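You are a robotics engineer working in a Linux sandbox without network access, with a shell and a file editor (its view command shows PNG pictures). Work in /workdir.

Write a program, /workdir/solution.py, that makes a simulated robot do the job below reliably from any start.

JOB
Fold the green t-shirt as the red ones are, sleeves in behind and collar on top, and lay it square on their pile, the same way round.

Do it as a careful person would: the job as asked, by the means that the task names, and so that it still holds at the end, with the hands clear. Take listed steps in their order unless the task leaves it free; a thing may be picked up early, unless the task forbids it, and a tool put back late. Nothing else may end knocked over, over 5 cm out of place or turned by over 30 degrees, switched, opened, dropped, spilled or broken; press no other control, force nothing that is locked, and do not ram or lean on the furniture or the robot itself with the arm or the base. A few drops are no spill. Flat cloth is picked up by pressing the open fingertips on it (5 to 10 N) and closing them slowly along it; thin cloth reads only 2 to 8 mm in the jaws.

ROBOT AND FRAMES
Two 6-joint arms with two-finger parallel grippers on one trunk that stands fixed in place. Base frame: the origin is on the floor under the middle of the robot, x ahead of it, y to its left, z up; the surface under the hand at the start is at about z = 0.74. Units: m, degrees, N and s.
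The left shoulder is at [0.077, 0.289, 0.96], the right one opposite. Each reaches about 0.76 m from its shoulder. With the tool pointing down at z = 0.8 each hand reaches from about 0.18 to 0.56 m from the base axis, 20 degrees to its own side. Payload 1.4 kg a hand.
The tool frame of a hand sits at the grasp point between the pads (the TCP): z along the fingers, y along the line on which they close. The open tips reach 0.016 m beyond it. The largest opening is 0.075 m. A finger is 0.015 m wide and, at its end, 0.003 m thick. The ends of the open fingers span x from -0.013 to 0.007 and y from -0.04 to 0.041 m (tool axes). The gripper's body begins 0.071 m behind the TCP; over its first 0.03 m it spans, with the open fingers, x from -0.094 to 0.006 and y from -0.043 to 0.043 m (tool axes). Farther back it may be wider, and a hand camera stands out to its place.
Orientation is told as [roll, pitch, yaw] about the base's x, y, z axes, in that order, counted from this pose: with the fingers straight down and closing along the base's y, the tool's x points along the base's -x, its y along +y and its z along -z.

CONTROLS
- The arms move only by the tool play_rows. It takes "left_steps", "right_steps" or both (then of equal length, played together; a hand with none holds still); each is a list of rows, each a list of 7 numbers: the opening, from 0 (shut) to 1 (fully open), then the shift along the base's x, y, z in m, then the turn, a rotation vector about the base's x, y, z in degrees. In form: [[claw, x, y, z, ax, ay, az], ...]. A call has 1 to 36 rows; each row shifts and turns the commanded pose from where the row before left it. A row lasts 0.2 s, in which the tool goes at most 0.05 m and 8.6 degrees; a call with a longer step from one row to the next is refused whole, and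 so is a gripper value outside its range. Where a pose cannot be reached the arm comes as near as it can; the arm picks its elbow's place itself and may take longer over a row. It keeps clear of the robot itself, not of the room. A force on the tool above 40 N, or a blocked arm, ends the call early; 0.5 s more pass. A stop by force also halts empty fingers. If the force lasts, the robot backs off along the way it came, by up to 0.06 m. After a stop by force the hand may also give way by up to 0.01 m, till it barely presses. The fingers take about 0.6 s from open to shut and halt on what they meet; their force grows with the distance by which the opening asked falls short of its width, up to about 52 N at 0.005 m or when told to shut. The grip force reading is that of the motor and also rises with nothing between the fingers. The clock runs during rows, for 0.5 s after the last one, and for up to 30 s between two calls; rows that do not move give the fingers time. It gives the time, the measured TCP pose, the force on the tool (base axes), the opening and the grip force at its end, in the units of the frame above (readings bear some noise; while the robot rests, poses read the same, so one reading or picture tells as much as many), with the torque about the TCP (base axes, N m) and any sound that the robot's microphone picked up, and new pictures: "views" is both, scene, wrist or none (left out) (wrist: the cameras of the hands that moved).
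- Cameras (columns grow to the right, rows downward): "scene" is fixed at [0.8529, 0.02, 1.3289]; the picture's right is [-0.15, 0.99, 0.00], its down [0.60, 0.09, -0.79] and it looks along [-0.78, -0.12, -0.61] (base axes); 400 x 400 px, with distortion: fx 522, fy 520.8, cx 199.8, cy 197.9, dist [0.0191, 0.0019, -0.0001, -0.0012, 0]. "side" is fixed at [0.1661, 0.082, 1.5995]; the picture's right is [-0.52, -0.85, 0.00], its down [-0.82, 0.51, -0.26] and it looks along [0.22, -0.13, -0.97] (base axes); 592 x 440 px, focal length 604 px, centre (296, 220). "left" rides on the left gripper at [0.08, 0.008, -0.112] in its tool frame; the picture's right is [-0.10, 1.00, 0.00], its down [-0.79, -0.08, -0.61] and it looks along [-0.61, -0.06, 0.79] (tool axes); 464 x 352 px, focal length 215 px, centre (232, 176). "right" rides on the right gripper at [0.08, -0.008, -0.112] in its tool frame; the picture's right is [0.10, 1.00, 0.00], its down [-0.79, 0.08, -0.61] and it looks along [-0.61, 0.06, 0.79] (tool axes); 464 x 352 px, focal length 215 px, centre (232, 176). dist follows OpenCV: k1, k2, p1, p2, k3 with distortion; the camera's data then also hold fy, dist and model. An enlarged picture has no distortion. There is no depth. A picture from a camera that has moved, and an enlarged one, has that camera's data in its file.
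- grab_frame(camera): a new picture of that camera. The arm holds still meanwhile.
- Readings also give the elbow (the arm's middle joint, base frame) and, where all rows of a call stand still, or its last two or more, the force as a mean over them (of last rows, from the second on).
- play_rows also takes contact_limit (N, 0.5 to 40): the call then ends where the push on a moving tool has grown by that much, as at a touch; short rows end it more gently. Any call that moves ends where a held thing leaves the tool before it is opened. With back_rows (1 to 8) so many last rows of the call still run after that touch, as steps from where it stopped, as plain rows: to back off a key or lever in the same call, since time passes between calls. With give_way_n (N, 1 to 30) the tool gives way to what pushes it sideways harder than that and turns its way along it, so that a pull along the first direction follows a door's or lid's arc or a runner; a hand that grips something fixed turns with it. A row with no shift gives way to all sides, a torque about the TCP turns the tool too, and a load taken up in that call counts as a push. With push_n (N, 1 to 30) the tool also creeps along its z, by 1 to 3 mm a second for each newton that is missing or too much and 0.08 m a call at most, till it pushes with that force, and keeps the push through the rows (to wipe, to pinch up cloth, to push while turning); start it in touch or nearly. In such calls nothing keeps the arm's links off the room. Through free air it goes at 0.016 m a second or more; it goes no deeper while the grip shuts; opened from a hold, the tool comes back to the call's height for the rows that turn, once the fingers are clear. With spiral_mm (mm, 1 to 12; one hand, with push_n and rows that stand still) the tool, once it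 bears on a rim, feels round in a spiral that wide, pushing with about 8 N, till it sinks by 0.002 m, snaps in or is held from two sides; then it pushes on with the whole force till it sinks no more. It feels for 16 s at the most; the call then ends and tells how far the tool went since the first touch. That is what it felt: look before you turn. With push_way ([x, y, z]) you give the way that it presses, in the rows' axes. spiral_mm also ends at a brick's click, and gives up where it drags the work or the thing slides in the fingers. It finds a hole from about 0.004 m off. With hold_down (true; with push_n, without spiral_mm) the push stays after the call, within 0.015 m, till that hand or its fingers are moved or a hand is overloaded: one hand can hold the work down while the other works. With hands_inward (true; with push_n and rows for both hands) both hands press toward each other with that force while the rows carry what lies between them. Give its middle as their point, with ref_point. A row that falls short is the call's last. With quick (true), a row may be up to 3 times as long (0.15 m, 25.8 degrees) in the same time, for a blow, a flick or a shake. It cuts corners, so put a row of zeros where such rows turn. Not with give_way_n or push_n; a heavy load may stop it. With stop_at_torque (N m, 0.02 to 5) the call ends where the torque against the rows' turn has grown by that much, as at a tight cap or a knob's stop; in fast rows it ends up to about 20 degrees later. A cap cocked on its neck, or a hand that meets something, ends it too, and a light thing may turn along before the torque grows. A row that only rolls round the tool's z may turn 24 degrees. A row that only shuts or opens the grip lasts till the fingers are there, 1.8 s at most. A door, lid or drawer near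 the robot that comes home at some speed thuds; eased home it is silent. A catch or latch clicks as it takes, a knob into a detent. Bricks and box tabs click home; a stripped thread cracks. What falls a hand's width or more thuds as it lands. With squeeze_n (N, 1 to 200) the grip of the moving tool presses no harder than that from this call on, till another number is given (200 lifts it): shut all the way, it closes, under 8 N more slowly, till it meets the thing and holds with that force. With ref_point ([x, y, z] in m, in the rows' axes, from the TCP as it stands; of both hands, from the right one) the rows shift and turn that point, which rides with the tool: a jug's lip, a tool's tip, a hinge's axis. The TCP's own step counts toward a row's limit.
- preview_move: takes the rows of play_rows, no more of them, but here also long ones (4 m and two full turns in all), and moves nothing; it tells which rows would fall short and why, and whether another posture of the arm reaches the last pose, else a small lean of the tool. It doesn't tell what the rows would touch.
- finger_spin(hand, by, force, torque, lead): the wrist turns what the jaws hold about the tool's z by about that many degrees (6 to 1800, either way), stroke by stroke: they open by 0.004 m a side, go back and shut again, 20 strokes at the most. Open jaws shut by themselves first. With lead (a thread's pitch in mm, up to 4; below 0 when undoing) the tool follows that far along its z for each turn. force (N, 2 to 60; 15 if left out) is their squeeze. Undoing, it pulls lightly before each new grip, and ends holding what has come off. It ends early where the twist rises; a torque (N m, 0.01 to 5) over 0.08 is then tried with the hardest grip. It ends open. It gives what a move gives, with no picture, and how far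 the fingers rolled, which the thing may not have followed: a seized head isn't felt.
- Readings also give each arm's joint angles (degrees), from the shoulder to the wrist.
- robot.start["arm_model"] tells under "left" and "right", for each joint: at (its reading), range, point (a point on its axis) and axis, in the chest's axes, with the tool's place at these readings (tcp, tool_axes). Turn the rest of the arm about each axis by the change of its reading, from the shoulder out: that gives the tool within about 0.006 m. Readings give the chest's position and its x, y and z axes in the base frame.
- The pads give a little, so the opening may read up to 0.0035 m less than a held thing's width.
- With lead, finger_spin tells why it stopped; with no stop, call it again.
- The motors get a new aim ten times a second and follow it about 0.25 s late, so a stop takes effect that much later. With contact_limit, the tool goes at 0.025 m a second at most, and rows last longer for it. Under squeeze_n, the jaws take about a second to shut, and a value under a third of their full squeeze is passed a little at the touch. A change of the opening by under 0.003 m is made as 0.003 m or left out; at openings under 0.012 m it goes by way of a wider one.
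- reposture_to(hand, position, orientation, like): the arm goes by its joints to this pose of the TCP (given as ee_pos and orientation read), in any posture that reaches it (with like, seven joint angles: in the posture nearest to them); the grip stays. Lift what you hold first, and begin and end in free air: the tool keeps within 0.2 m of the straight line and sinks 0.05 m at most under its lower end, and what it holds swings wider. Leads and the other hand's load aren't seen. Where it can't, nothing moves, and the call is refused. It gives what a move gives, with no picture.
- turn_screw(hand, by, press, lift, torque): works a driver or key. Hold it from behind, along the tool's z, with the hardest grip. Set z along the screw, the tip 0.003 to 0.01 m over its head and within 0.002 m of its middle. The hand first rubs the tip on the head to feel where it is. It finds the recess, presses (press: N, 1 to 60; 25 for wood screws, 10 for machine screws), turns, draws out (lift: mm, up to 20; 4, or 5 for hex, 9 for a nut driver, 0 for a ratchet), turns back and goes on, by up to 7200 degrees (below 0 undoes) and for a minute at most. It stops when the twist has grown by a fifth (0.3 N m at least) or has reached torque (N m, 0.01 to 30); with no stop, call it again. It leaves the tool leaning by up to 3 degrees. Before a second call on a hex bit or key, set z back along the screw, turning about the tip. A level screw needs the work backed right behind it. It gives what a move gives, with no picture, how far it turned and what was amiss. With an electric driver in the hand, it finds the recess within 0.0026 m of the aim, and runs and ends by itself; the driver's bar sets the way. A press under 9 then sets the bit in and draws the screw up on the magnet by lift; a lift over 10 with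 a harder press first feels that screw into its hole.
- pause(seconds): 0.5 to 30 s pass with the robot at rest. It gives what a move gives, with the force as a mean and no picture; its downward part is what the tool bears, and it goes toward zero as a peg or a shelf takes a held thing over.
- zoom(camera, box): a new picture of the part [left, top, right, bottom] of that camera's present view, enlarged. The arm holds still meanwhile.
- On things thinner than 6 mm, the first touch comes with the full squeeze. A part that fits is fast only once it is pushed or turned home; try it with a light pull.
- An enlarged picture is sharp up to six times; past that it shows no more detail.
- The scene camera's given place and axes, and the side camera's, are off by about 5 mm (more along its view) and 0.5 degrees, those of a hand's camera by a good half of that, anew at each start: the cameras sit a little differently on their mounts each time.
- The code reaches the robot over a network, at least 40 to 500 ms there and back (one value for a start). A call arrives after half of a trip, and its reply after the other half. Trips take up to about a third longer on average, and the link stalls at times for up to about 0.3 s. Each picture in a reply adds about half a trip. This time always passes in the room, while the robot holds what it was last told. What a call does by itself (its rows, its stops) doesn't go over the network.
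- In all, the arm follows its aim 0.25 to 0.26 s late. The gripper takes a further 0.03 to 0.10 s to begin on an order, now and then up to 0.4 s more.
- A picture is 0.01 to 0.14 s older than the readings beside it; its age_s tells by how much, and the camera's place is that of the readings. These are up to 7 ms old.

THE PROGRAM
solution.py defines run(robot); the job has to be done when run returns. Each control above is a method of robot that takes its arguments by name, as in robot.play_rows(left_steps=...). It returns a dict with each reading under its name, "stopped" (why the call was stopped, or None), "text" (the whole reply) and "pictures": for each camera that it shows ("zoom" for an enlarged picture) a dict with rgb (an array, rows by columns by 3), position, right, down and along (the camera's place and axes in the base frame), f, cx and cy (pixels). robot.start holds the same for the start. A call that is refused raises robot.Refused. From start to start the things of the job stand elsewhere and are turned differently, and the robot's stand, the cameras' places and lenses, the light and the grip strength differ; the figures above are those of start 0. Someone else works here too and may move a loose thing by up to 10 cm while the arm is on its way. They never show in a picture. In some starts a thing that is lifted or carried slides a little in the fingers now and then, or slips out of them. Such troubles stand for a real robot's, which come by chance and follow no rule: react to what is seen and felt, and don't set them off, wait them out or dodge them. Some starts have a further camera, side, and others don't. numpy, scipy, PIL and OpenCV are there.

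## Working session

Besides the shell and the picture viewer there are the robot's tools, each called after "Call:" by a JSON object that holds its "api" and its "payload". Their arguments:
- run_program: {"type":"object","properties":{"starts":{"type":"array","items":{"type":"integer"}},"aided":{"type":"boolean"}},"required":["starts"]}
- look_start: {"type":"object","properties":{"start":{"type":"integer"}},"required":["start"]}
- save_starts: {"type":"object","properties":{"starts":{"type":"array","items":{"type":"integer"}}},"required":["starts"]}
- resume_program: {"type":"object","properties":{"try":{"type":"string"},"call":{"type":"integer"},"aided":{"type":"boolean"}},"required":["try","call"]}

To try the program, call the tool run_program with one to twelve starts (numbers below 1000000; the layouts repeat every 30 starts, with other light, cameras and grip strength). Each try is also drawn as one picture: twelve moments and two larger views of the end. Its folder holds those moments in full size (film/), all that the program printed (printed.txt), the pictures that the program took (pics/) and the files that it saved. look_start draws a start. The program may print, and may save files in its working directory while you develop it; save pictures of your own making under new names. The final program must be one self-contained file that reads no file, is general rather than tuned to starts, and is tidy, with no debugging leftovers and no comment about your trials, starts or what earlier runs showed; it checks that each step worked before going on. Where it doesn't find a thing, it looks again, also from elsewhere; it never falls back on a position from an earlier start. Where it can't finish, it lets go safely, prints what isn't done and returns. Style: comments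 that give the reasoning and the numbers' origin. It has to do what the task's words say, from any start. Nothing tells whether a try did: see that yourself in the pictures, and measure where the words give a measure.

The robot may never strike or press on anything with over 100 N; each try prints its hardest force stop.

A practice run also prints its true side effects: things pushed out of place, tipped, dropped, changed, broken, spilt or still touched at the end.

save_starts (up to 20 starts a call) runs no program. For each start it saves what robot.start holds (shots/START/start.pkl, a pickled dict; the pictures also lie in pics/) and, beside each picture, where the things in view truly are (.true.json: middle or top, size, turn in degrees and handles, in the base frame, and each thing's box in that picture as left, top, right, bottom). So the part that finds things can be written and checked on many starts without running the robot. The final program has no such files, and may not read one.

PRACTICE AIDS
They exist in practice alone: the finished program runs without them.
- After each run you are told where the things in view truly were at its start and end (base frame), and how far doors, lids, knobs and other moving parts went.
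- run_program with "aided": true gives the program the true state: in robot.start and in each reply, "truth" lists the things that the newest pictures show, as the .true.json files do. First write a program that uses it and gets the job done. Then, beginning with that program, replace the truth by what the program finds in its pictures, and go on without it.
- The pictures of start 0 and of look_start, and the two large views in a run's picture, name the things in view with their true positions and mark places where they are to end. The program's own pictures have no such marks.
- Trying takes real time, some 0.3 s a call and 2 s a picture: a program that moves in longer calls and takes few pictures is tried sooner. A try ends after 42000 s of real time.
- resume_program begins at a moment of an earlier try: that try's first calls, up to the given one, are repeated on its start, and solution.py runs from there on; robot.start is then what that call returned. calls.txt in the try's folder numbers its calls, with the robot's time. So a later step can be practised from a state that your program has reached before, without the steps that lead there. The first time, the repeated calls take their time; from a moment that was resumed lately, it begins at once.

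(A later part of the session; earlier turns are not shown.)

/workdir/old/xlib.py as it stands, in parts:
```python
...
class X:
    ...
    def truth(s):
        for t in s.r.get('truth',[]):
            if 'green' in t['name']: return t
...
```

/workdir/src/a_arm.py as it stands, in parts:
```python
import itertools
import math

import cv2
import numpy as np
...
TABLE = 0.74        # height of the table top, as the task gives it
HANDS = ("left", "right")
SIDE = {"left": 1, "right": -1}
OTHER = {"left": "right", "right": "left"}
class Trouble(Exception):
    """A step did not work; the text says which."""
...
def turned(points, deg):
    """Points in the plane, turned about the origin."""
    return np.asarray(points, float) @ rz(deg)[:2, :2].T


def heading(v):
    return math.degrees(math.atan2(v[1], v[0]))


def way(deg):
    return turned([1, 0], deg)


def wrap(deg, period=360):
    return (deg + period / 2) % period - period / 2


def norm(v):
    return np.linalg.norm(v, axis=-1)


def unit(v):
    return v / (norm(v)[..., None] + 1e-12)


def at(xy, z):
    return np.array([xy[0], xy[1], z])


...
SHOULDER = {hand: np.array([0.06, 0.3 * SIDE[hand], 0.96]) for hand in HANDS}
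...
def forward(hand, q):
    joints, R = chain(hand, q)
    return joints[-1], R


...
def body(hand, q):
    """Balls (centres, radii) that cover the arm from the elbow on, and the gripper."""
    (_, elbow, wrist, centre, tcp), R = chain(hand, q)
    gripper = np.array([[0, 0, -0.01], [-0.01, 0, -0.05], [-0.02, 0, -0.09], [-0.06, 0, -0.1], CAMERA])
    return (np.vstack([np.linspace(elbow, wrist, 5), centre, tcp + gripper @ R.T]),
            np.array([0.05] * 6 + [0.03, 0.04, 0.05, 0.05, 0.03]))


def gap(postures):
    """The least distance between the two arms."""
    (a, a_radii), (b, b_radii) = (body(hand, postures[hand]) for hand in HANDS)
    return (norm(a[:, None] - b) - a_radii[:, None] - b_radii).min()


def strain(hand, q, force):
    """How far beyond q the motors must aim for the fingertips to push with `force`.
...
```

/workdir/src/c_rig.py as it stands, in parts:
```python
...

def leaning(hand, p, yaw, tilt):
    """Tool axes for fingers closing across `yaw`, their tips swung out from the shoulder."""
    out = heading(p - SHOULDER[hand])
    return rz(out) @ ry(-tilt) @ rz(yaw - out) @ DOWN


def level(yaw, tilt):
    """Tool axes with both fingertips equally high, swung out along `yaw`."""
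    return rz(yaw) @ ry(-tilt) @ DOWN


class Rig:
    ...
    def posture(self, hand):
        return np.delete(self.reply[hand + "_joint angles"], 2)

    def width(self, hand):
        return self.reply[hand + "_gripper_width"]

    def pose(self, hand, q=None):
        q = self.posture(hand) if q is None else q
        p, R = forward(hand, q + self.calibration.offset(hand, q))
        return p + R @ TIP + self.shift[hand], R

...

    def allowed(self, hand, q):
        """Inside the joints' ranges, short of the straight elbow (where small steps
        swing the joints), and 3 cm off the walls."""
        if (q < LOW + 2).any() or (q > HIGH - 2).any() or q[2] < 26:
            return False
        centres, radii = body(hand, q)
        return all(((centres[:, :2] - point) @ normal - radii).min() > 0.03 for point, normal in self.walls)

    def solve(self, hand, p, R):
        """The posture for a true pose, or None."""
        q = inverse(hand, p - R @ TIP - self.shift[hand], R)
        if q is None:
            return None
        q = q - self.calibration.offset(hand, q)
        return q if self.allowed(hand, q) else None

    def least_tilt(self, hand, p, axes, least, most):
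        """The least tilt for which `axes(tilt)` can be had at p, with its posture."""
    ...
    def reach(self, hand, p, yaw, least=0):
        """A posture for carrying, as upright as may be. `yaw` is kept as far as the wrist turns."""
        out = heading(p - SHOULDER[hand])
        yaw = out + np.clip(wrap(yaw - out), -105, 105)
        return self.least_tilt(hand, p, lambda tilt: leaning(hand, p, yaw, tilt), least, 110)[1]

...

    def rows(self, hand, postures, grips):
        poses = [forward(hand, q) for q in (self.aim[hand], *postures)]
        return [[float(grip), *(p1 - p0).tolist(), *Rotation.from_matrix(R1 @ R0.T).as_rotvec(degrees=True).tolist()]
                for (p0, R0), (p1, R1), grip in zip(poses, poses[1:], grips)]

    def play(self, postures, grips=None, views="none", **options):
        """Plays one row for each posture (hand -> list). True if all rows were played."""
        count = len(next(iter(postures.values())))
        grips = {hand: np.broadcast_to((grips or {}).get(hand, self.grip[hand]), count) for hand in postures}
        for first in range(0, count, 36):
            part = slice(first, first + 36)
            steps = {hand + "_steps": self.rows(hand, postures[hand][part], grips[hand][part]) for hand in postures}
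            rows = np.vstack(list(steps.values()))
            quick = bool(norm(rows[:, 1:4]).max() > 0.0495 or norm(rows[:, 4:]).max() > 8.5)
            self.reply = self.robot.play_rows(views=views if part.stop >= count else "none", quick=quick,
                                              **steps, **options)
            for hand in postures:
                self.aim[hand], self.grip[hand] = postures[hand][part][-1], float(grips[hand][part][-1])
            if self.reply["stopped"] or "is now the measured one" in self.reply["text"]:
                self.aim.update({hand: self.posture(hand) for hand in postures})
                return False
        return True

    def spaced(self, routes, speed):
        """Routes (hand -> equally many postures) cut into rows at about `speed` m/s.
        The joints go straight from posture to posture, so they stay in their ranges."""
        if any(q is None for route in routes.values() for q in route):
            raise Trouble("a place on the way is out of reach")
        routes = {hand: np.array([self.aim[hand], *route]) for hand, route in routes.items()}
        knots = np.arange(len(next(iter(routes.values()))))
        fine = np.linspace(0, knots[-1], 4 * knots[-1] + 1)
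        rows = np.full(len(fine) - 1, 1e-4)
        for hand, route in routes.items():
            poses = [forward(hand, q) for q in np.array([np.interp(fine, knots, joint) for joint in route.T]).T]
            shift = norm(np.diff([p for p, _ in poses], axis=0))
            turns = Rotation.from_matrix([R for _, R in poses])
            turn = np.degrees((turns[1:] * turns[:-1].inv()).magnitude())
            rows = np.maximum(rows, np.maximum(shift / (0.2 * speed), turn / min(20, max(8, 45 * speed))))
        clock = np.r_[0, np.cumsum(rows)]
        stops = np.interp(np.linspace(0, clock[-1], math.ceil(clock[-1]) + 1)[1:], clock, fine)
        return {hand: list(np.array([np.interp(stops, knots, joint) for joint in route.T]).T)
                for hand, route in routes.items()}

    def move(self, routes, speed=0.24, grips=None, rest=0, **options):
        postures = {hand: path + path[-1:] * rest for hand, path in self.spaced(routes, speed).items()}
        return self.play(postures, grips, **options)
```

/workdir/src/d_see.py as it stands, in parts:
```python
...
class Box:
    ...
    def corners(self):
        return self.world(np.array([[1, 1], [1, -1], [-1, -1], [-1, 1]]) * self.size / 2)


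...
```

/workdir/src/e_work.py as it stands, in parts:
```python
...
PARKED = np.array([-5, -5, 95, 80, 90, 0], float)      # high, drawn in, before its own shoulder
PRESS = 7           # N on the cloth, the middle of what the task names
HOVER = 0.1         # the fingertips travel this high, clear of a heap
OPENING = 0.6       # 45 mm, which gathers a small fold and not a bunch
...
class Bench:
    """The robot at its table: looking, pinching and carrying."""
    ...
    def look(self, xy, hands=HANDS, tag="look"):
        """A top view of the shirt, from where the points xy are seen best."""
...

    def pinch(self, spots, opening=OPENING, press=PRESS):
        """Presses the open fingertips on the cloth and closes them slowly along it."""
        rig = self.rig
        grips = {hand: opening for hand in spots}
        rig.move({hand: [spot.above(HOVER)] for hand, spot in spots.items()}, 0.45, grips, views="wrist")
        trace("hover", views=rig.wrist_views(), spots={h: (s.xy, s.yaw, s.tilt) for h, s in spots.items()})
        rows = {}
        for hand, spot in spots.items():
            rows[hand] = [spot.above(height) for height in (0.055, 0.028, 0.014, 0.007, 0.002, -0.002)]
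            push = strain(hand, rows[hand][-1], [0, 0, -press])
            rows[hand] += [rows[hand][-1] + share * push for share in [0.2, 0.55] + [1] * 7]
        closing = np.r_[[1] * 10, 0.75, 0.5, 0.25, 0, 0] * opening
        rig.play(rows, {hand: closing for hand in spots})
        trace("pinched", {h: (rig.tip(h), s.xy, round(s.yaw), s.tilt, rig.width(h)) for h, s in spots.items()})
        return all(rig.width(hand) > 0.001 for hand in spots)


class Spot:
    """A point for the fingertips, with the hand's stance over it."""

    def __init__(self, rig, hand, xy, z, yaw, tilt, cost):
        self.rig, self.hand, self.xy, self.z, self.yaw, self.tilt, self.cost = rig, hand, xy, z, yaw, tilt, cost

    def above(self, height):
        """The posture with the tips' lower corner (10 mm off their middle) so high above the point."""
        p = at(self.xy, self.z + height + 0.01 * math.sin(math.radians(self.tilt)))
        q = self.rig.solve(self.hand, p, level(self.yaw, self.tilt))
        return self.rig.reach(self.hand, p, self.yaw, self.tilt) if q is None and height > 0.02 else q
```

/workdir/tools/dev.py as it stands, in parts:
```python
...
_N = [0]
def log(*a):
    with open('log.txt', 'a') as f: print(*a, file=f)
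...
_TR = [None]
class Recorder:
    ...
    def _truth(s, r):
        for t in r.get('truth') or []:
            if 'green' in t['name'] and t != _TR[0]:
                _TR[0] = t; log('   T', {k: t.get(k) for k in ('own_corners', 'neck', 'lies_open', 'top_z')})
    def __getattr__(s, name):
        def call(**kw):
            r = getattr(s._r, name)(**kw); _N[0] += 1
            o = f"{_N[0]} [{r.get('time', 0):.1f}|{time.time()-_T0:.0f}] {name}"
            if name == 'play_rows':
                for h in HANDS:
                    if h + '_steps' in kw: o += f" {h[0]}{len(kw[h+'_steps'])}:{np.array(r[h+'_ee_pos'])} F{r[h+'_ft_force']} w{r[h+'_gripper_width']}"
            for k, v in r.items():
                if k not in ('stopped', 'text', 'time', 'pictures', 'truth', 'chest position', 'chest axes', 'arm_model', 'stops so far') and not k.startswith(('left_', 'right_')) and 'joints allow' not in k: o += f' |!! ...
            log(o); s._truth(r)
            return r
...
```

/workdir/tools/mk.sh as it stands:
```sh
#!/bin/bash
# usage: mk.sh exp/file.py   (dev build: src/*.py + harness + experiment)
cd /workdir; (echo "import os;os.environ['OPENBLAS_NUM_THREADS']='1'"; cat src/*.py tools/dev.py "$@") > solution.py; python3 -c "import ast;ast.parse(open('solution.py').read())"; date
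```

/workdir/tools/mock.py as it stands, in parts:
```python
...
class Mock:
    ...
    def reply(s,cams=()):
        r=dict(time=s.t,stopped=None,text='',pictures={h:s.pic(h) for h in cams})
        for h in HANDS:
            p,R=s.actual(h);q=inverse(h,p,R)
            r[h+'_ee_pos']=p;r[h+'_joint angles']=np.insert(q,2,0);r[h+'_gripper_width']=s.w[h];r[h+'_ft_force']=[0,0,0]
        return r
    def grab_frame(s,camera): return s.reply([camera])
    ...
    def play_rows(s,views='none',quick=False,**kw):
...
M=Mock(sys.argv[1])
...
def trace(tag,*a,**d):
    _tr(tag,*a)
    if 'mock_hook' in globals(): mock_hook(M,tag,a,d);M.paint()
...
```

```bash
cd /workdir
python3 - <<'E'
s=open('src/a_arm.py').read()
s=s.replace("import math\n","import math\nimport re\n")
open('src/a_arm.py','w').write(s)
s=open('src/c_rig.py').read()
s=s.replace('''        swing the joints), and 3 cm off the walls."""''','''        swing the joints), off the robot's own platform, and 3 cm off the walls."""''')
s=s.replace('''        centres, radii = body(hand, q)
        return all(''','''        centres, radii = body(hand, q)
        if ((centres[:, 0] - radii < PLATFORM) & (centres[:, 2] - radii < SHOULDER[hand][2] - 0.03)).any():
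            return False
        return all(''')
s=s.replace('''def leaning(''','''PLATFORM = 0.155    # the platform that bears the arms reaches this far ahead


def leaning(''',1)
a=s.index("    def rows(self");b=s.index("    def spaced(")
s=s[:a]+'''    def rows(self, hand, postures, grips):
        poses = [forward(hand, q) for q in (self.aim[hand], *postures)]
        return [[float(grip), *(p1 - p0).tolist(), *Rotation.from_matrix(R1 @ R0.T).as_rotvec(degrees=True).tolist()]
                for (p0, R0), (p1, R1), grip in zip(poses, poses[1:], grips)]

    def play(self, postures, grips=None, views="none"):
        """Plays one row for each posture (hand -> list). True if all rows were played.
        Rows are steps, so after one that fell short the readings say where to go on from."""
        count = len(next(iter(postures.values())))
        grips = {hand: np.broadcast_to((grips or {}).get(hand, self.grip[hand]), count) for hand in postures}
        first = hitches = 0
        while first < count:
            last = min(first + 36, count)
            steps = {hand + "_steps": self.rows(hand, postures[hand][first:last], grips[hand][first:last])
                     for hand in postures}
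            rows = np.vstack(list(steps.values()))
            length = max(norm(rows[:, 1:4]).max() / 0.0495, norm(rows[:, 4:]).max() / 8.5)
            if length > 3 or hitches > 3:
                return False
            self.reply = self.robot.play_rows(views=views if last == count else "none", quick=bool(length > 1), **steps)
            short = re.search(r"out of reach.*?row (\\d+)", self.reply["text"])
            cut = bool(short or self.reply["stopped"])
            first, hitches = first + int(short[1]) if short else last, hitches + cut
            for hand in postures:
                self.aim[hand] = self.posture(hand) if cut else postures[hand][first - 1]
                self.grip[hand] = float(grips[hand][first - 1])
            if self.reply["stopped"]:
                return False
        return True

    def lag(self, hand):
        """How far the fingertips are from where they were told to be."""
        return self.tip(hand, self.aim[hand]) - self.tip(hand)

'''+s[b:]
s=s.replace("grips=None, rest=0, **options):","grips=None, rest=0, views=\"none\"):").replace("return self.play(postures, grips, **options)","return self.play(postures, grips, views)")
s=s.replace('''    def allowed(self''','''    def yaw(self, hand):
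        """The direction across which the fingers close."""
        p, R = self.pose(hand, self.aim[hand])
        out = heading(p - SHOULDER[hand])
        across = R[:, 1] @ np.array([np.cross([*way(out + 90), 0], -R[:, 2]), [*way(out + 90), 0]]).T
        return out + heading(across) - 90

    def allowed(self''')
open('src/c_rig.py','w').write(s)

s=open('src/e_work.py').read()
a=s.index("    def pinch(self");b=s.index("class Spot")
s=s[:a]+'''    def hover(self, spots, opening):
        """Goes over the spots. In free air the arms end within 6 mm of their aim; far more
        than that means the aim has been lost track of, and a way down would then be a blow."""
        rig = self.rig
        for _ in range(3):
            done = rig.move({hand: [spot.above(HOVER)] for hand, spot in spots.items()}, 0.45,
                            {hand: opening for hand in spots}, views="wrist")
            lost = [hand for hand in spots if norm(rig.lag(hand)) > 0.016]
            if done and not lost:
                return
            rig.aim.update({hand: rig.posture(hand) for hand in lost})
        raise Trouble("the hands don't get over the cloth")

    def pinch(self, spots, opening=OPENING, press=PRESS):
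        """Presses the open fingertips on the cloth and closes them slowly along it."""
        rig = self.rig
        self.hover(spots, opening)
        rows = {}
        for hand, spot in spots.items():
            # The last steps are short, since a touch at more than 3 cm/s is a knock.
            rows[hand] = [spot.above(height) for height in (0.06, 0.03, 0.015, 0.007, 0.002, -0.002)]
            push = strain(hand, rows[hand][-1], [0, 0, -press])
            rows[hand] += [rows[hand][-1] + share * push for share in [0.2, 0.5, *np.linspace(0.75, 1.1, 8)]]
        closing = np.r_[[1] * 9, 0.8, 0.6, 0.4, 0.2, 0, 0, 0] * opening
        rig.play(rows, {hand: closing for hand in spots})
        trace("pinched", {h: (rig.tip(h), s.xy, round(s.yaw), float(s.tilt), rig.width(h)) for h, s in spots.items()})
        return self.holding(spots)

    def holding(self, hands):
        return all(self.rig.width(hand) > 0.001 for hand in hands)

    def let_go(self, hands, away=None):
        """Opens, then draws the fingers up and off to the side."""
        rig, rows = self.rig, {}
        for hand in hands:
            p, R = rig.pose(hand, rig.aim[hand])
            side = at(away[hand], 0) if away else np.zeros(3)
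            tilt = math.degrees(math.acos(min(1, -R[2, 2])))
            rows[hand] = [rig.reach(hand, p + share * side + [0, 0, rise], rig.yaw(hand), tilt)
                          for share, rise in ((0, 0.001), (0, 0.002), (0.1, 0.004), (0.5, 0.015), (1, 0.04), (1, 0.08))]
            rows[hand] = [rig.aim[hand] if q is None else q for q in rows[hand]]
        rig.play(rows, {hand: OPENING for hand in hands})


'''+s[b:]
a=s.index("        q = self.rig.solve(self.hand, p, level(self.yaw, self.tilt))")
s=s[:a]+'''        most = self.tilt if height <= 0.02 else self.tilt + 12
        return self.rig.least_tilt(self.hand, p, lambda tilt: level(self.yaw, tilt), self.tilt, most)[1]
'''
open('src/e_work.py','w').write(s)

s=open('tools/dev.py').read()
s=s.replace("            log(o); s._truth(r)","            if r.get('stopped'): o += ' STOPPED'\n            log(o); s._truth(r)")
s=s.replace("'stops so far')","'stops so far', 'taken')")
s+='''
def snap(rig,tag,cams=('scene','side')):
    for c in cams:
        if c in rig.robot.start['pictures']:
            cv2.imwrite(f's_{_N[0]:03d}_{tag}_{c}.jpg',rig.robot.grab_frame(camera=c)['pictures'][c]['rgb'][...,::-1])
def variant(robot):
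    p=robot.start['left_ee_pos']
    m=re.search(r'start(\\d+)',os.getcwd())
    return int(m.group(1)) if m else int(round(abs(p[0])*1e4+abs(p[1])*1e4))
def guarded(f):
    def run(robot):
        try: f(Recorder(robot))
        except Exception as e:
            log(traceback.format_exc());print('EXC',repr(e)[:80])
    return run
'''
open('tools/dev.py','w').write(s)
E
head -3 runs/009_start1/log.txt | cut -c1-100
cat > exp/e6.py <<'E'
def grasp(top,tip,inset):
    tip=top.outline[norm(top.outline-tip).argmin()]
    pts=top.grid.xy[top.shirt];near=pts[norm(pts-tip)<0.05]
    inward=unit(near.mean(0)-tip)
    return tip+inset*inward,heading(inward)
def band(a,b,half,step=0.05):
    d=unit(b-a);n=turned(d,90)
    return np.array([a+d*s+n*t for s in np.arange(0,norm(b-a)+1e-6,step) for t in np.linspace(-half,half,int(2*half/step)+1)])
def trail(B,hand,y0,xn,shake):
    rig=B.rig;s=SIDE[hand];o=OTHER[hand]
    H=np.array([0.52,y0-s*0.13]);E=np.array([xn+0.05,y0+s*0.28]);d=unit(E-H)
    p=rig.tip(hand);rad=lambda p:heading(p-SHOULDER[hand][:len(p)])
    R=lambda p:rig.reach(hand,p,rad(p))
    if R(at(H,TABLE+0.53)) is None: H=H+0.05*d
    route=[rig.reach(hand,p+[0,0,0.08],rig.yaw(hand)),R(at((p[:2]+H)/2,TABLE+0.3)),R(at(H,TABLE+0.53))]
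    path=rig.spaced({hand:route},0.35)[hand]
    if shake:
        lo=R(at(H+0.03*d,TABLE+0.45));path+=[lo,route[-1],lo,route[-1]]
    rig.play({hand:path+path[-1:]})
    trace('hung',hand,rig.width(hand));snap(rig,'hung',['scene'])
    if not B.holding([hand]): return None
    rig.move({hand:[R(at(H+(E-H)*k,TABLE+z)) for k,z in ((0.1,0.42),(0.25,0.3),(0.5,0.21),(0.75,0.15),(1,0.10))]},0.3)
    top=B.look(band(E+0.12*-d,E-0.5*d,0.13),[o],'trail')
    far=top.outline[(norm(top.outline-E)*((top.outline-E)@d<0)).argmax()]
    return far,norm(far-E)+0.04
def spread(B,y0,L,xn,drop):
    rig=B.rig
    turn=wrap(90-heading(rig.tip('left')-rig.tip('right')))
    yaws={h:rig.yaw(h) for h in HANDS}
    def Q(x,z,L,k=1): return {h:rig.reach(h,np.array([x,y0+SIDE[h]*L/2,z]),yaws[h]+k*turn) for h in HANDS}
    up={h:rig.reach(h,at(rig.tip(h),max(rig.tip(h)[2],TABLE+0.07)),yaws[h]) for h in HANDS}
    xf=min(0.73,xn+drop+0.05);z=TABLE+drop+0.04
    mid=Q(0.5*(xf+(rig.tip('left')[0]+rig.tip('right')[0])/2),TABLE+0.25,L-0.05);hi=Q(xf,z,L)
    rig.move({h:[up[h],mid[h],hi[h]] for h in HANDS},0.3)
    for k in range(6):
        got=norm(rig.tip('left')-rig.tip('right'));want=L+0.03*k;trace('stretch',round(want,3),round(got,4),[rig.width(h) for h in HANDS])
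        if want-got>0.022 or not B.holding(HANDS):break
        q=Q(xf,z,want+0.03);rig.move({h:[q[h]] for h in HANDS},0.1)
    if not B.holding(HANDS): return
    qs=[Q(xf+(xn-xf)*k,TABLE+0.012+(z-TABLE-0.012)*m,got+dl) for k,m,dl in ((0.05,0.88,0.01),(0.25,0.66,0.01),(0.5,0.42,0.01),(0.75,0.2,0.005),(0.92,0.06,0),(1,0,-0.005))]
    rig.move({h:[q[h] for q in qs] for h in HANDS},0.24)
@guarded
def run(robot):
    V=variant(robot);opening=(0.6,0.45,0.33)[V%3];inset=(0.018,0.013)[V//3%2];shake=V//6%2
    B=Bench(robot);rig=B.rig;trace('variant',opening,inset,shake)
    y0=float(np.clip(0,B.pile.centre[1]+0.42,B.table.corners()[:,1].max()-0.28));xn=max(0.245,B.table.corners()[:,0].min()+0.03)
    top=B.top;c=top.grid.xy[top.shirt].mean(0)
    tip=top.outline[norm(top.outline-c).argmax()];trace('protrusion',tip,np.array(_TR[0]['own_corners'][2]))
    xy,yaw=grasp(top,np.array(_TR[0]['own_corners'][2][:2]),inset)
    sp=min([s for s in (B.spot(h,xy,yaw) for h in HANDS) if s],key=lambda s:s.cost+100*norm(xy-SHOULDER[s.hand][:2]))
    hand=sp.hand
    rig.move({OTHER[hand]:[PARKED]},0.45)
    if not B.pinch({hand:sp},opening): return
    far,L=trail(B,hand,y0,xn,shake)
    xy,yaw=grasp(B.top,far,inset)
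    B.pinch({OTHER[hand]:B.spot(OTHER[hand],xy,yaw)},opening)
    spread(B,y0,L-0.02,xn,0.33);last='first'
    for n in range(4):
        B.let_go(HANDS)
        top=B.look(band(np.array([xn-0.04,y0]),np.array([xn+0.47,y0]),0.27),tag='laid')
        if n==3 or last=='SS' and n>=2: break
        K=np.array(_TR[0]['own_corners']+[_TR[0]['neck']])[:,:2]
        free=[norm(top.outline-k).min()<0.022 and np.sort(norm(K-k))[1]>0.05 for k in K]
        if last in('HH','SS'):
            up=unit(K[4]-K[:2].mean(0));lat=turned(up,90);w=(0.125,0.09)[V//12%2]
            P=[K[4]+lat*w*s-0.0*up for s in (1,-1)];last='SS'
        elif free[0] and free[1] and norm(K[0]-K[1])>0.15: P=K[:2];last='HH'
        elif free[2] and free[3]: P=K[2:4];last='sl'
        else:
            c=[k for k,f in zip(K[:4],free) if f]
            if not c: c=[top.outline[top.outline[:,0].argmax()]]
            if len(c)<2: c.append(top.outline[norm(top.outline-c[0]).argmax()])
            P=max(itertools.combinations(c,2),key=lambda p:norm(p[0]-p[1]));last='any'
        G=[grasp(top,p,inset) for p in P];best=None
        for g in (G,G[::-1]):
            sp={h:B.spot(h,*x) for h,x in zip(HANDS,g)}
            if all(sp.values()):
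                gp=min(gap({h:s.above(z) for h,s in sp.items()}) for z in (0,HOVER))
                if gp>0.01 and (best is None or g[0][0][1]>g[1][0][1]): best=sp
        trace('pair',last,P,free)
        if best is None: return
        B.pinch(best,opening)
        spread(B,y0,norm(G[0][0]-G[1][0]),xn,0.42 if last in('HH','SS') else 0.35)
def mock_hook(M,tag,a,d):
    if tag=='room': _TR[0]=dict(own_corners=[[.6,.14,0],[.6,-.14,0],[*M.shape[0],0],[.3,-.2,0]],neck=[.25,0,0])
    if tag=='hung': M.shape=np.array([[.5,0],[.46,.05],[.3,.2*SIDE[a[0]]],[.44,-.05]])
    if tag=='stretch': M.shape=np.array([[.26,.2],[.6,.14],[.6,-.14],[.26,-.2]])
E
tools/mk.sh exp/e6.py; python3 tools/mock.py 0 v | cut -c1-200 | tail -22; for l in 2 9 27; do python3 tools/mock.py $l 2>&1 | tail -5; done
```

```text
cwd /workdir/runs/009_start1
   T {'own_corners': [[0.355, 0.018, 0.742], [0.362, -0.024, 0.742], [0.434, -0.11, 0.741], [0.318, 
1 [1.7|3] play_rows l2:[0.322 0.189 0.997] F[1.3, -0.4, 0.9] w0.0 r2:[ 0.321 -0.19   0.998] F[1.1, 1
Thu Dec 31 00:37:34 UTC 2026
31 [51.4|2] play_rows l1:[0.611 0.267 1.118] F[0, 0, 0] w0.003 r1:[ 0.612 -0.268  1.12 ] F[0, 0, 0] w0.003
   # stretch 0.529 0.529 [np.float64(0.003), np.float64(0.003)]
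32 [52.2|2] play_rows l1:[0.611 0.281 1.118] F[0, 0, 0] w0.003 r1:[ 0.612 -0.282  1.12 ] F[0, 0, 0] w0.003
Traceback (most recent call last):
  File "/workdir/solution.py", line 903, in run
    try: f(Recorder(robot))
         ~^^^^^^^^^^^^^^^^^
  File "/workdir/solution.py", line 963, in run
    spread(B,y0,L-0.02,xn,0.33);last='first'
    ~~~~~~^^^^^^^^^^^^^^^^^^^^^
  File "/workdir/solution.py", line 947, in spread
    rig.move({h:[q[h] for q in qs] for h in HANDS},0.24)
    ~~~~~~~~^^^^^^^^^^^^^^^^^^^^^^^^^^^^^^^^^^^^^^^^^^^^
  File "/workdir/solution.py", line 551, in move
    postures = {hand: path + path[-1:] * rest for hand, path in self.spaced(routes, speed).items()}
                                                                ~~~~~~~~~~~^^^^^^^^^^^^^^^
  File "/workdir/solution.py", line 534, in spaced
    raise Trouble("a place on the way is out of reach")
Trouble: a place on the way is out of reach


time 52.19999999999998 calls 32 cpu 2.675602552
EXC Trouble('a place on the way is out of reach')
time 87.19999999999995 calls 50 cpu 2.885096663
EXC Trouble('a place on the way is out of reach')
time 53.19999999999998 calls 33 cpu 2.374278914
time 101.39999999999993 calls 59 cpu 3.8324891
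```

```bash
cd /workdir && ls && wc -l src/* exp/* tools/*
```

```text
data
exp
old
pics
runs
shots
solution.py
src
start0
tools
v
PLAN: calibrate -> lowest-point regrasps on table until diagonal (sleeve tip + opposite hem corner) -> 2-hand lay-down -> fit folded template -> hem corners -> lay face down
  -> side folds -> half fold -> ONE-handed carry to pile (left arm can't reach it).
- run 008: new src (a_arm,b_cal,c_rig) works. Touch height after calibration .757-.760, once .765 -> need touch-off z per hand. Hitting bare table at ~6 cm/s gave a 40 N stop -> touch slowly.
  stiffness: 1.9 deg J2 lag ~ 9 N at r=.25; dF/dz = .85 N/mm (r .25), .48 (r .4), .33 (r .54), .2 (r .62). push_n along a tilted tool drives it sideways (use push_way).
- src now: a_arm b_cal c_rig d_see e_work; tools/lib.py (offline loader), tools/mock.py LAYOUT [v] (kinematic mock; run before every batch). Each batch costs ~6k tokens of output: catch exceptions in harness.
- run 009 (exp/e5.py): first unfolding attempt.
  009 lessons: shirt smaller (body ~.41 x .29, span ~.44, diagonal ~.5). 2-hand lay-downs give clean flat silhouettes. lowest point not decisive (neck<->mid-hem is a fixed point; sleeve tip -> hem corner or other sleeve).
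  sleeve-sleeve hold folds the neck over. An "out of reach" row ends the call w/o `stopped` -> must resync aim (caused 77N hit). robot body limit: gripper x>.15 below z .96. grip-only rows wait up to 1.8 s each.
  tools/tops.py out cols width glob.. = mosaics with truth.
  151 src/a_arm.py
  238 src/b_cal.py
  162 src/c_rig.py
  118 src/d_see.py
  182 src/e_work.py
   18 exp/e1.py
   21 exp/e2.py
   17 exp/e3.py
   19 exp/e4.py
   90 exp/e5.py
   87 exp/e6.py
   49 tools/ba0.py
   34 tools/ba1.py
   41 tools/ba2.py
   54 tools/dev.py
   30 tools/geo.py
   21 tools/lib.py
    3 tools/mk.sh
   63 tools/mock.py
   20 tools/sheet.py
   10 tools/summ.py
   28 tools/tcal.py
   35 tools/tcal2.py
   16 tools/tkin.py
   30 tools/tops.py
   12 tools/vis.py
 1549 total
```

```bash
cd /workdir && cat src/a_arm.py src/c_rig.py
```

```text
import itertools
import math
import re

import cv2
import numpy as np
from scipy.spatial.transform import Rotation

TABLE = 0.74        # height of the table top, as the task gives it
HANDS = ("left", "right")
SIDE = {"left": 1, "right": -1}
OTHER = {"left": "right", "right": "left"}


class Trouble(Exception):
    """A step did not work; the text says which."""


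# ---------------------------------------------------------------- geometry

def rx(deg):
    c, s = math.cos(math.radians(deg)), math.sin(math.radians(deg))
    return np.array([[1, 0, 0], [0, c, -s], [0, s, c]])


def ry(deg):
    c, s = math.cos(math.radians(deg)), math.sin(math.radians(deg))
    return np.array([[c, 0, s], [0, 1, 0], [-s, 0, c]])


def rz(deg):
    c, s = math.cos(math.radians(deg)), math.sin(math.radians(deg))
    return np.array([[c, -s, 0], [s, c, 0], [0, 0, 1]])


def turned(points, deg):
    """Points in the plane, turned about the origin."""
    return np.asarray(points, float) @ rz(deg)[:2, :2].T


def heading(v):
    return math.degrees(math.atan2(v[1], v[0]))


def way(deg):
    return turned([1, 0], deg)


def wrap(deg, period=360):
    return (deg + period / 2) % period - period / 2


def norm(v):
    return np.linalg.norm(v, axis=-1)


def unit(v):
    return v / (norm(v)[..., None] + 1e-12)


def at(xy, z):
    return np.array([xy[0], xy[1], z])


# ---------------------------------------------------------------- the arms
# Link sizes and joint ranges are those of robot.start["arm_model"], with its
# empty third joint left out. Both arms are alike but for the joints' signs.

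LOW = np.array([-148, -88, 2, -88, 2, -118])
HIGH = np.array([173, 118, 175, 88, 178, 118])
UPPER_ARM = 0.264
FOREARM = np.array([0.245, 0, 0.06])
WRIST = 0.074
TOOL = np.array([0.044, 0, 0.1663])     # from the wrist's centre to the TCP
FLANGE = np.array([[0, 0, 1], [0, 1, 0], [-1, 0, 0]])
TIP = np.array([-0.003, 0, 0.016])      # from the TCP to the middle of the fingertips
CAMERA = np.array([0.08, 0, -0.112])    # from the TCP to the hand's camera
DOWN = np.diag([-1, 1, -1])             # tool axes with the fingers straight down
SHOULDER = {hand: np.array([0.06, 0.3 * SIDE[hand], 0.96]) for hand in HANDS}


def chain(hand, q):
    """Shoulder, elbow, both wrist joints and TCP, and the tool's axes."""
    R = rz(-SIDE[hand] * q[0])
    shoulder = SHOULDER[hand] + 0.02 * R[:, 0]
    R = R @ ry(q[1])
    elbow = shoulder + UPPER_ARM * R[:, 2]
    R = R @ ry(q[2] - 90)
    wrist = elbow + R @ FOREARM
    R = R @ ry(q[3])
    centre = wrist + WRIST * R[:, 0]
    R = R @ rz(SIDE[hand] * (q[4] - 90)) @ rx(-SIDE[hand] * q[5]) @ FLANGE
    return np.array([shoulder, elbow, wrist, centre, centre + R @ TOOL]), R


def forward(hand, q):
    joints, R = chain(hand, q)
    return joints[-1], R


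def inverse(hand, p, R):
    """Joint angles (elbow up) for a tool pose; None where the arm is too short."""
    w = p - R @ TOOL - SHOULDER[hand]
    azimuth = heading(w)
    M = rz(-azimuth) @ R @ FLANGE.T
    pitch = (math.atan2(-M[2, 0], M[0, 0]) + math.pi / 2) % math.tau - math.pi / 2
    out = math.hypot(w[0], w[1]) - 0.02 - WRIST * math.cos(pitch)
    up = w[2] + WRIST * math.sin(pitch)
    d, fore = math.hypot(out, up), math.hypot(*FOREARM)
    if not 0.03 < d < UPPER_ARM + fore:
        return None
    lift = math.atan2(out, up) - math.acos((UPPER_ARM**2 + d * d - fore**2) / (2 * UPPER_ARM * d))
    bend = math.acos((d * d - UPPER_ARM**2 - fore**2) / (2 * UPPER_ARM * fore))
    bend += math.atan2(FOREARM[2], FOREARM[0])
    s = SIDE[hand]
    return np.degrees([-s * math.radians(azimuth), lift, bend, pitch - lift - bend + math.pi / 2,
                       math.pi / 2 + s * math.asin(max(-1, min(1, M[1, 0]))),
                       -s * math.atan2(-M[1, 2], M[1, 1])])


def lever(hand, q):
    """How hard the arm's own weight turns each joint, about 1 at full stretch."""
    (shoulder, elbow, wrist, _, tcp), R = chain(hand, q)
    out = rz(-SIDE[hand] * q[0])[:, 0]
    mass = tcp - R @ [0.044, 0, 0.09]
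    return np.array([0, (mass + 0.5 * elbow - 1.5 * shoulder) @ out / 0.5, (mass - elbow) @ out / 0.3,
                     (mass - wrist) @ out / 0.15, math.cos(math.radians(q[4])), 0])


def body(hand, q):
    """Balls (centres, radii) that cover the arm from the elbow on, and the gripper."""
    (_, elbow, wrist, centre, tcp), R = chain(hand, q)
    gripper = np.array([[0, 0, -0.01], [-0.01, 0, -0.05], [-0.02, 0, -0.09], [-0.06, 0, -0.1], CAMERA])
    return (np.vstack([np.linspace(elbow, wrist, 5), centre, tcp + gripper @ R.T]),
            np.array([0.05] * 6 + [0.03, 0.04, 0.05, 0.05, 0.03]))


def gap(postures):
    """The least distance between the two arms."""
    (a, a_radii), (b, b_radii) = (body(hand, postures[hand]) for hand in HANDS)
    return (norm(a[:, None] - b) - a_radii[:, None] - b_radii).min()


def strain(hand, q, force):
    """How far beyond q the motors must aim for the fingertips to push with `force`.
    The joints are springs: 80 N m a radian in the arm, 10 in the wrist."""
    def tip(q):
        p, R = forward(hand, q)
        return p + R @ TIP
    travel = np.array([tip(q + step) - tip(q) for step in np.eye(6) * 0.01]) / math.radians(0.01)
    return np.degrees(travel @ force / [80, 80, 80, 10, 10, 10])


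# ---------------------------------------------------------------- moving

PLATFORM = 0.155    # the platform that bears the arms reaches this far ahead


def leaning(hand, p, yaw, tilt):
    """Tool axes for fingers closing across `yaw`, their tips swung out from the shoulder."""
    out = heading(p - SHOULDER[hand])
    return rz(out) @ ry(-tilt) @ rz(yaw - out) @ DOWN


def level(yaw, tilt):
    """Tool axes with both fingertips equally high, swung out along `yaw`."""
    return rz(yaw) @ ry(-tilt) @ DOWN


class Rig:
    """The robot with its calibration. Postures (q) are joint readings;
    poses are the true place of the fingertips and the tool's true axes."""

    def __init__(self, robot):
        self.robot, self.reply = robot, robot.start
        self.calibration = Calibration()
        self.shift = {hand: np.zeros(3) for hand in HANDS}
        self.aim = {hand: self.posture(hand) for hand in HANDS}     # what the motors were last told
        self.grip = {hand: float(self.width(hand) > 0.02) for hand in HANDS}
        self.walls = []     # pairs of a point on the wall and its normal into the room

    def posture(self, hand):
        return np.delete(self.reply[hand + "_joint angles"], 2)

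    def width(self, hand):
        return self.reply[hand + "_gripper_width"]

    def pose(self, hand, q=None):
        q = self.posture(hand) if q is None else q
        p, R = forward(hand, q + self.calibration.offset(hand, q))
        return p + R @ TIP + self.shift[hand], R

    def tip(self, hand, q=None):
        return self.pose(hand, q)[0]

    def yaw(self, hand):
        """The direction across which the fingers close."""
        p, R = self.pose(hand, self.aim[hand])
        out = heading(p - SHOULDER[hand])
        across = R[:, 1] @ np.array([np.cross([*way(out + 90), 0], -R[:, 2]), [*way(out + 90), 0]]).T
        return out + heading(across) - 90

    def allowed(self, hand, q):
        """Inside the joints' ranges, short of the straight elbow (where small steps
        swing the joints), off the robot's own platform, and 3 cm off the walls."""
        if (q < LOW + 2).any() or (q > HIGH - 2).any() or q[2] < 26:
            return False
        centres, radii = body(hand, q)
        if ((centres[:, 0] - radii < PLATFORM) & (centres[:, 2] - radii < SHOULDER[hand][2] - 0.03)).any():
            return False
        return all(((centres[:, :2] - point) @ normal - radii).min() > 0.03 for point, normal in self.walls)

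    def solve(self, hand, p, R):
        """The posture for a true pose, or None."""
        q = inverse(hand, p - R @ TIP - self.shift[hand], R)
        if q is None:
            return None
        q = q - self.calibration.offset(hand, q)
        return q if self.allowed(hand, q) else None

    def least_tilt(self, hand, p, axes, least, most):
        """The least tilt for which `axes(tilt)` can be had at p, with its posture."""
        step = 8
        for tilt in np.r_[np.arange(least, most, step), most]:
            q = self.solve(hand, p, axes(tilt))
            if q is not None:
                while tilt > least and step > 1:
                    step /= 2
                    less = self.solve(hand, p, axes(tilt - step))
                    tilt, q = (tilt, q) if less is None else (tilt - step, less)
                return tilt, q
        return None, None

    def reach(self, hand, p, yaw, least=0):
        """A posture for carrying, as upright as may be. `yaw` is kept as far as the wrist turns."""
        out = heading(p - SHOULDER[hand])
        yaw = out + np.clip(wrap(yaw - out), -105, 105)
        return self.least_tilt(hand, p, lambda tilt: leaning(hand, p, yaw, tilt), least, 110)[1]

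    def calibrate(self, views):
        count = self.calibration.fit(views)
        self.shift = {hand: self.calibration.shift(hand) for hand in HANDS}
        return count

    def view(self, camera, picture=None):
        if picture is None:
            picture = self.robot.grab_frame(camera=camera)["pictures"][camera]
        view = self.calibration.place(View(camera, picture, self.posture(camera) if camera in HANDS else None))
        for hand in set(HANDS) - {camera}:
            view.hide(*body(hand, self.posture(hand)))
        return view

    def wrist_views(self):
        """The hand cameras' pictures that came with the last move."""
        return [self.view(hand, self.reply["pictures"][hand]) for hand in HANDS if hand in self.reply["pictures"]]

    def rows(self, hand, postures, grips):
        poses = [forward(hand, q) for q in (self.aim[hand], *postures)]
        return [[float(grip), *(p1 - p0).tolist(), *Rotation.from_matrix(R1 @ R0.T).as_rotvec(degrees=True).tolist()]
                for (p0, R0), (p1, R1), grip in zip(poses, poses[1:], grips)]

    def play(self, postures, grips=None, views="none"):
        """Plays one row for each posture (hand -> list). True if all rows were played.
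        Rows are steps, so after one that fell short the readings say where to go on from."""
        count = len(next(iter(postures.values())))
        grips = {hand: np.broadcast_to((grips or {}).get(hand, self.grip[hand]), count) for hand in postures}
        first = hitches = 0
        while first < count:
            last = min(first + 36, count)
            steps = {hand + "_steps": self.rows(hand, postures[hand][first:last], grips[hand][first:last])
                     for hand in postures}
            rows = np.vstack(list(steps.values()))
            length = max(norm(rows[:, 1:4]).max() / 0.0495, norm(rows[:, 4:]).max() / 8.5)
            if length > 3 or hitches > 3:
                return False
            self.reply = self.robot.play_rows(views=views if last == count else "none", quick=bool(length > 1), **steps)
            short = re.search(r"out of reach.*?row (\d+)", self.reply["text"])
            cut = bool(short or self.reply["stopped"])
            first, hitches = first + int(short[1]) if short else last, hitches + cut
            for hand in postures:
                self.aim[hand] = self.posture(hand) if cut else postures[hand][first - 1]
                self.grip[hand] = float(grips[hand][first - 1])
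            if self.reply["stopped"]:
                return False
        return True

    def lag(self, hand):
        """How far the fingertips are from where they were told to be."""
        return self.tip(hand, self.aim[hand]) - self.tip(hand)

    def spaced(self, routes, speed):
        """Routes (hand -> equally many postures) cut into rows at about `speed` m/s.
        The joints go straight from posture to posture, so they stay in their ranges."""
        if any(q is None for route in routes.values() for q in route):
            raise Trouble("a place on the way is out of reach")
        routes = {hand: np.array([self.aim[hand], *route]) for hand, route in routes.items()}
        knots = np.arange(len(next(iter(routes.values()))))
        fine = np.linspace(0, knots[-1], 4 * knots[-1] + 1)
        rows = np.full(len(fine) - 1, 1e-4)
        for hand, route in routes.items():
            poses = [forward(hand, q) for q in np.array([np.interp(fine, knots, joint) for joint in route.T]).T]
            shift = norm(np.diff([p for p, _ in poses], axis=0))
            turns = Rotation.from_matrix([R for _, R in poses])
            turn = np.degrees((turns[1:] * turns[:-1].inv()).magnitude())
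            rows = np.maximum(rows, np.maximum(shift / (0.2 * speed), turn / min(20, max(8, 45 * speed))))
        clock = np.r_[0, np.cumsum(rows)]
        stops = np.interp(np.linspace(0, clock[-1], math.ceil(clock[-1]) + 1)[1:], clock, fine)
        return {hand: list(np.array([np.interp(stops, knots, joint) for joint in route.T]).T)
                for hand, route in routes.items()}

    def move(self, routes, speed=0.24, grips=None, rest=0, views="none"):
        postures = {hand: path + path[-1:] * rest for hand, path in self.spaced(routes, speed).items()}
        return self.play(postures, grips, views)
```

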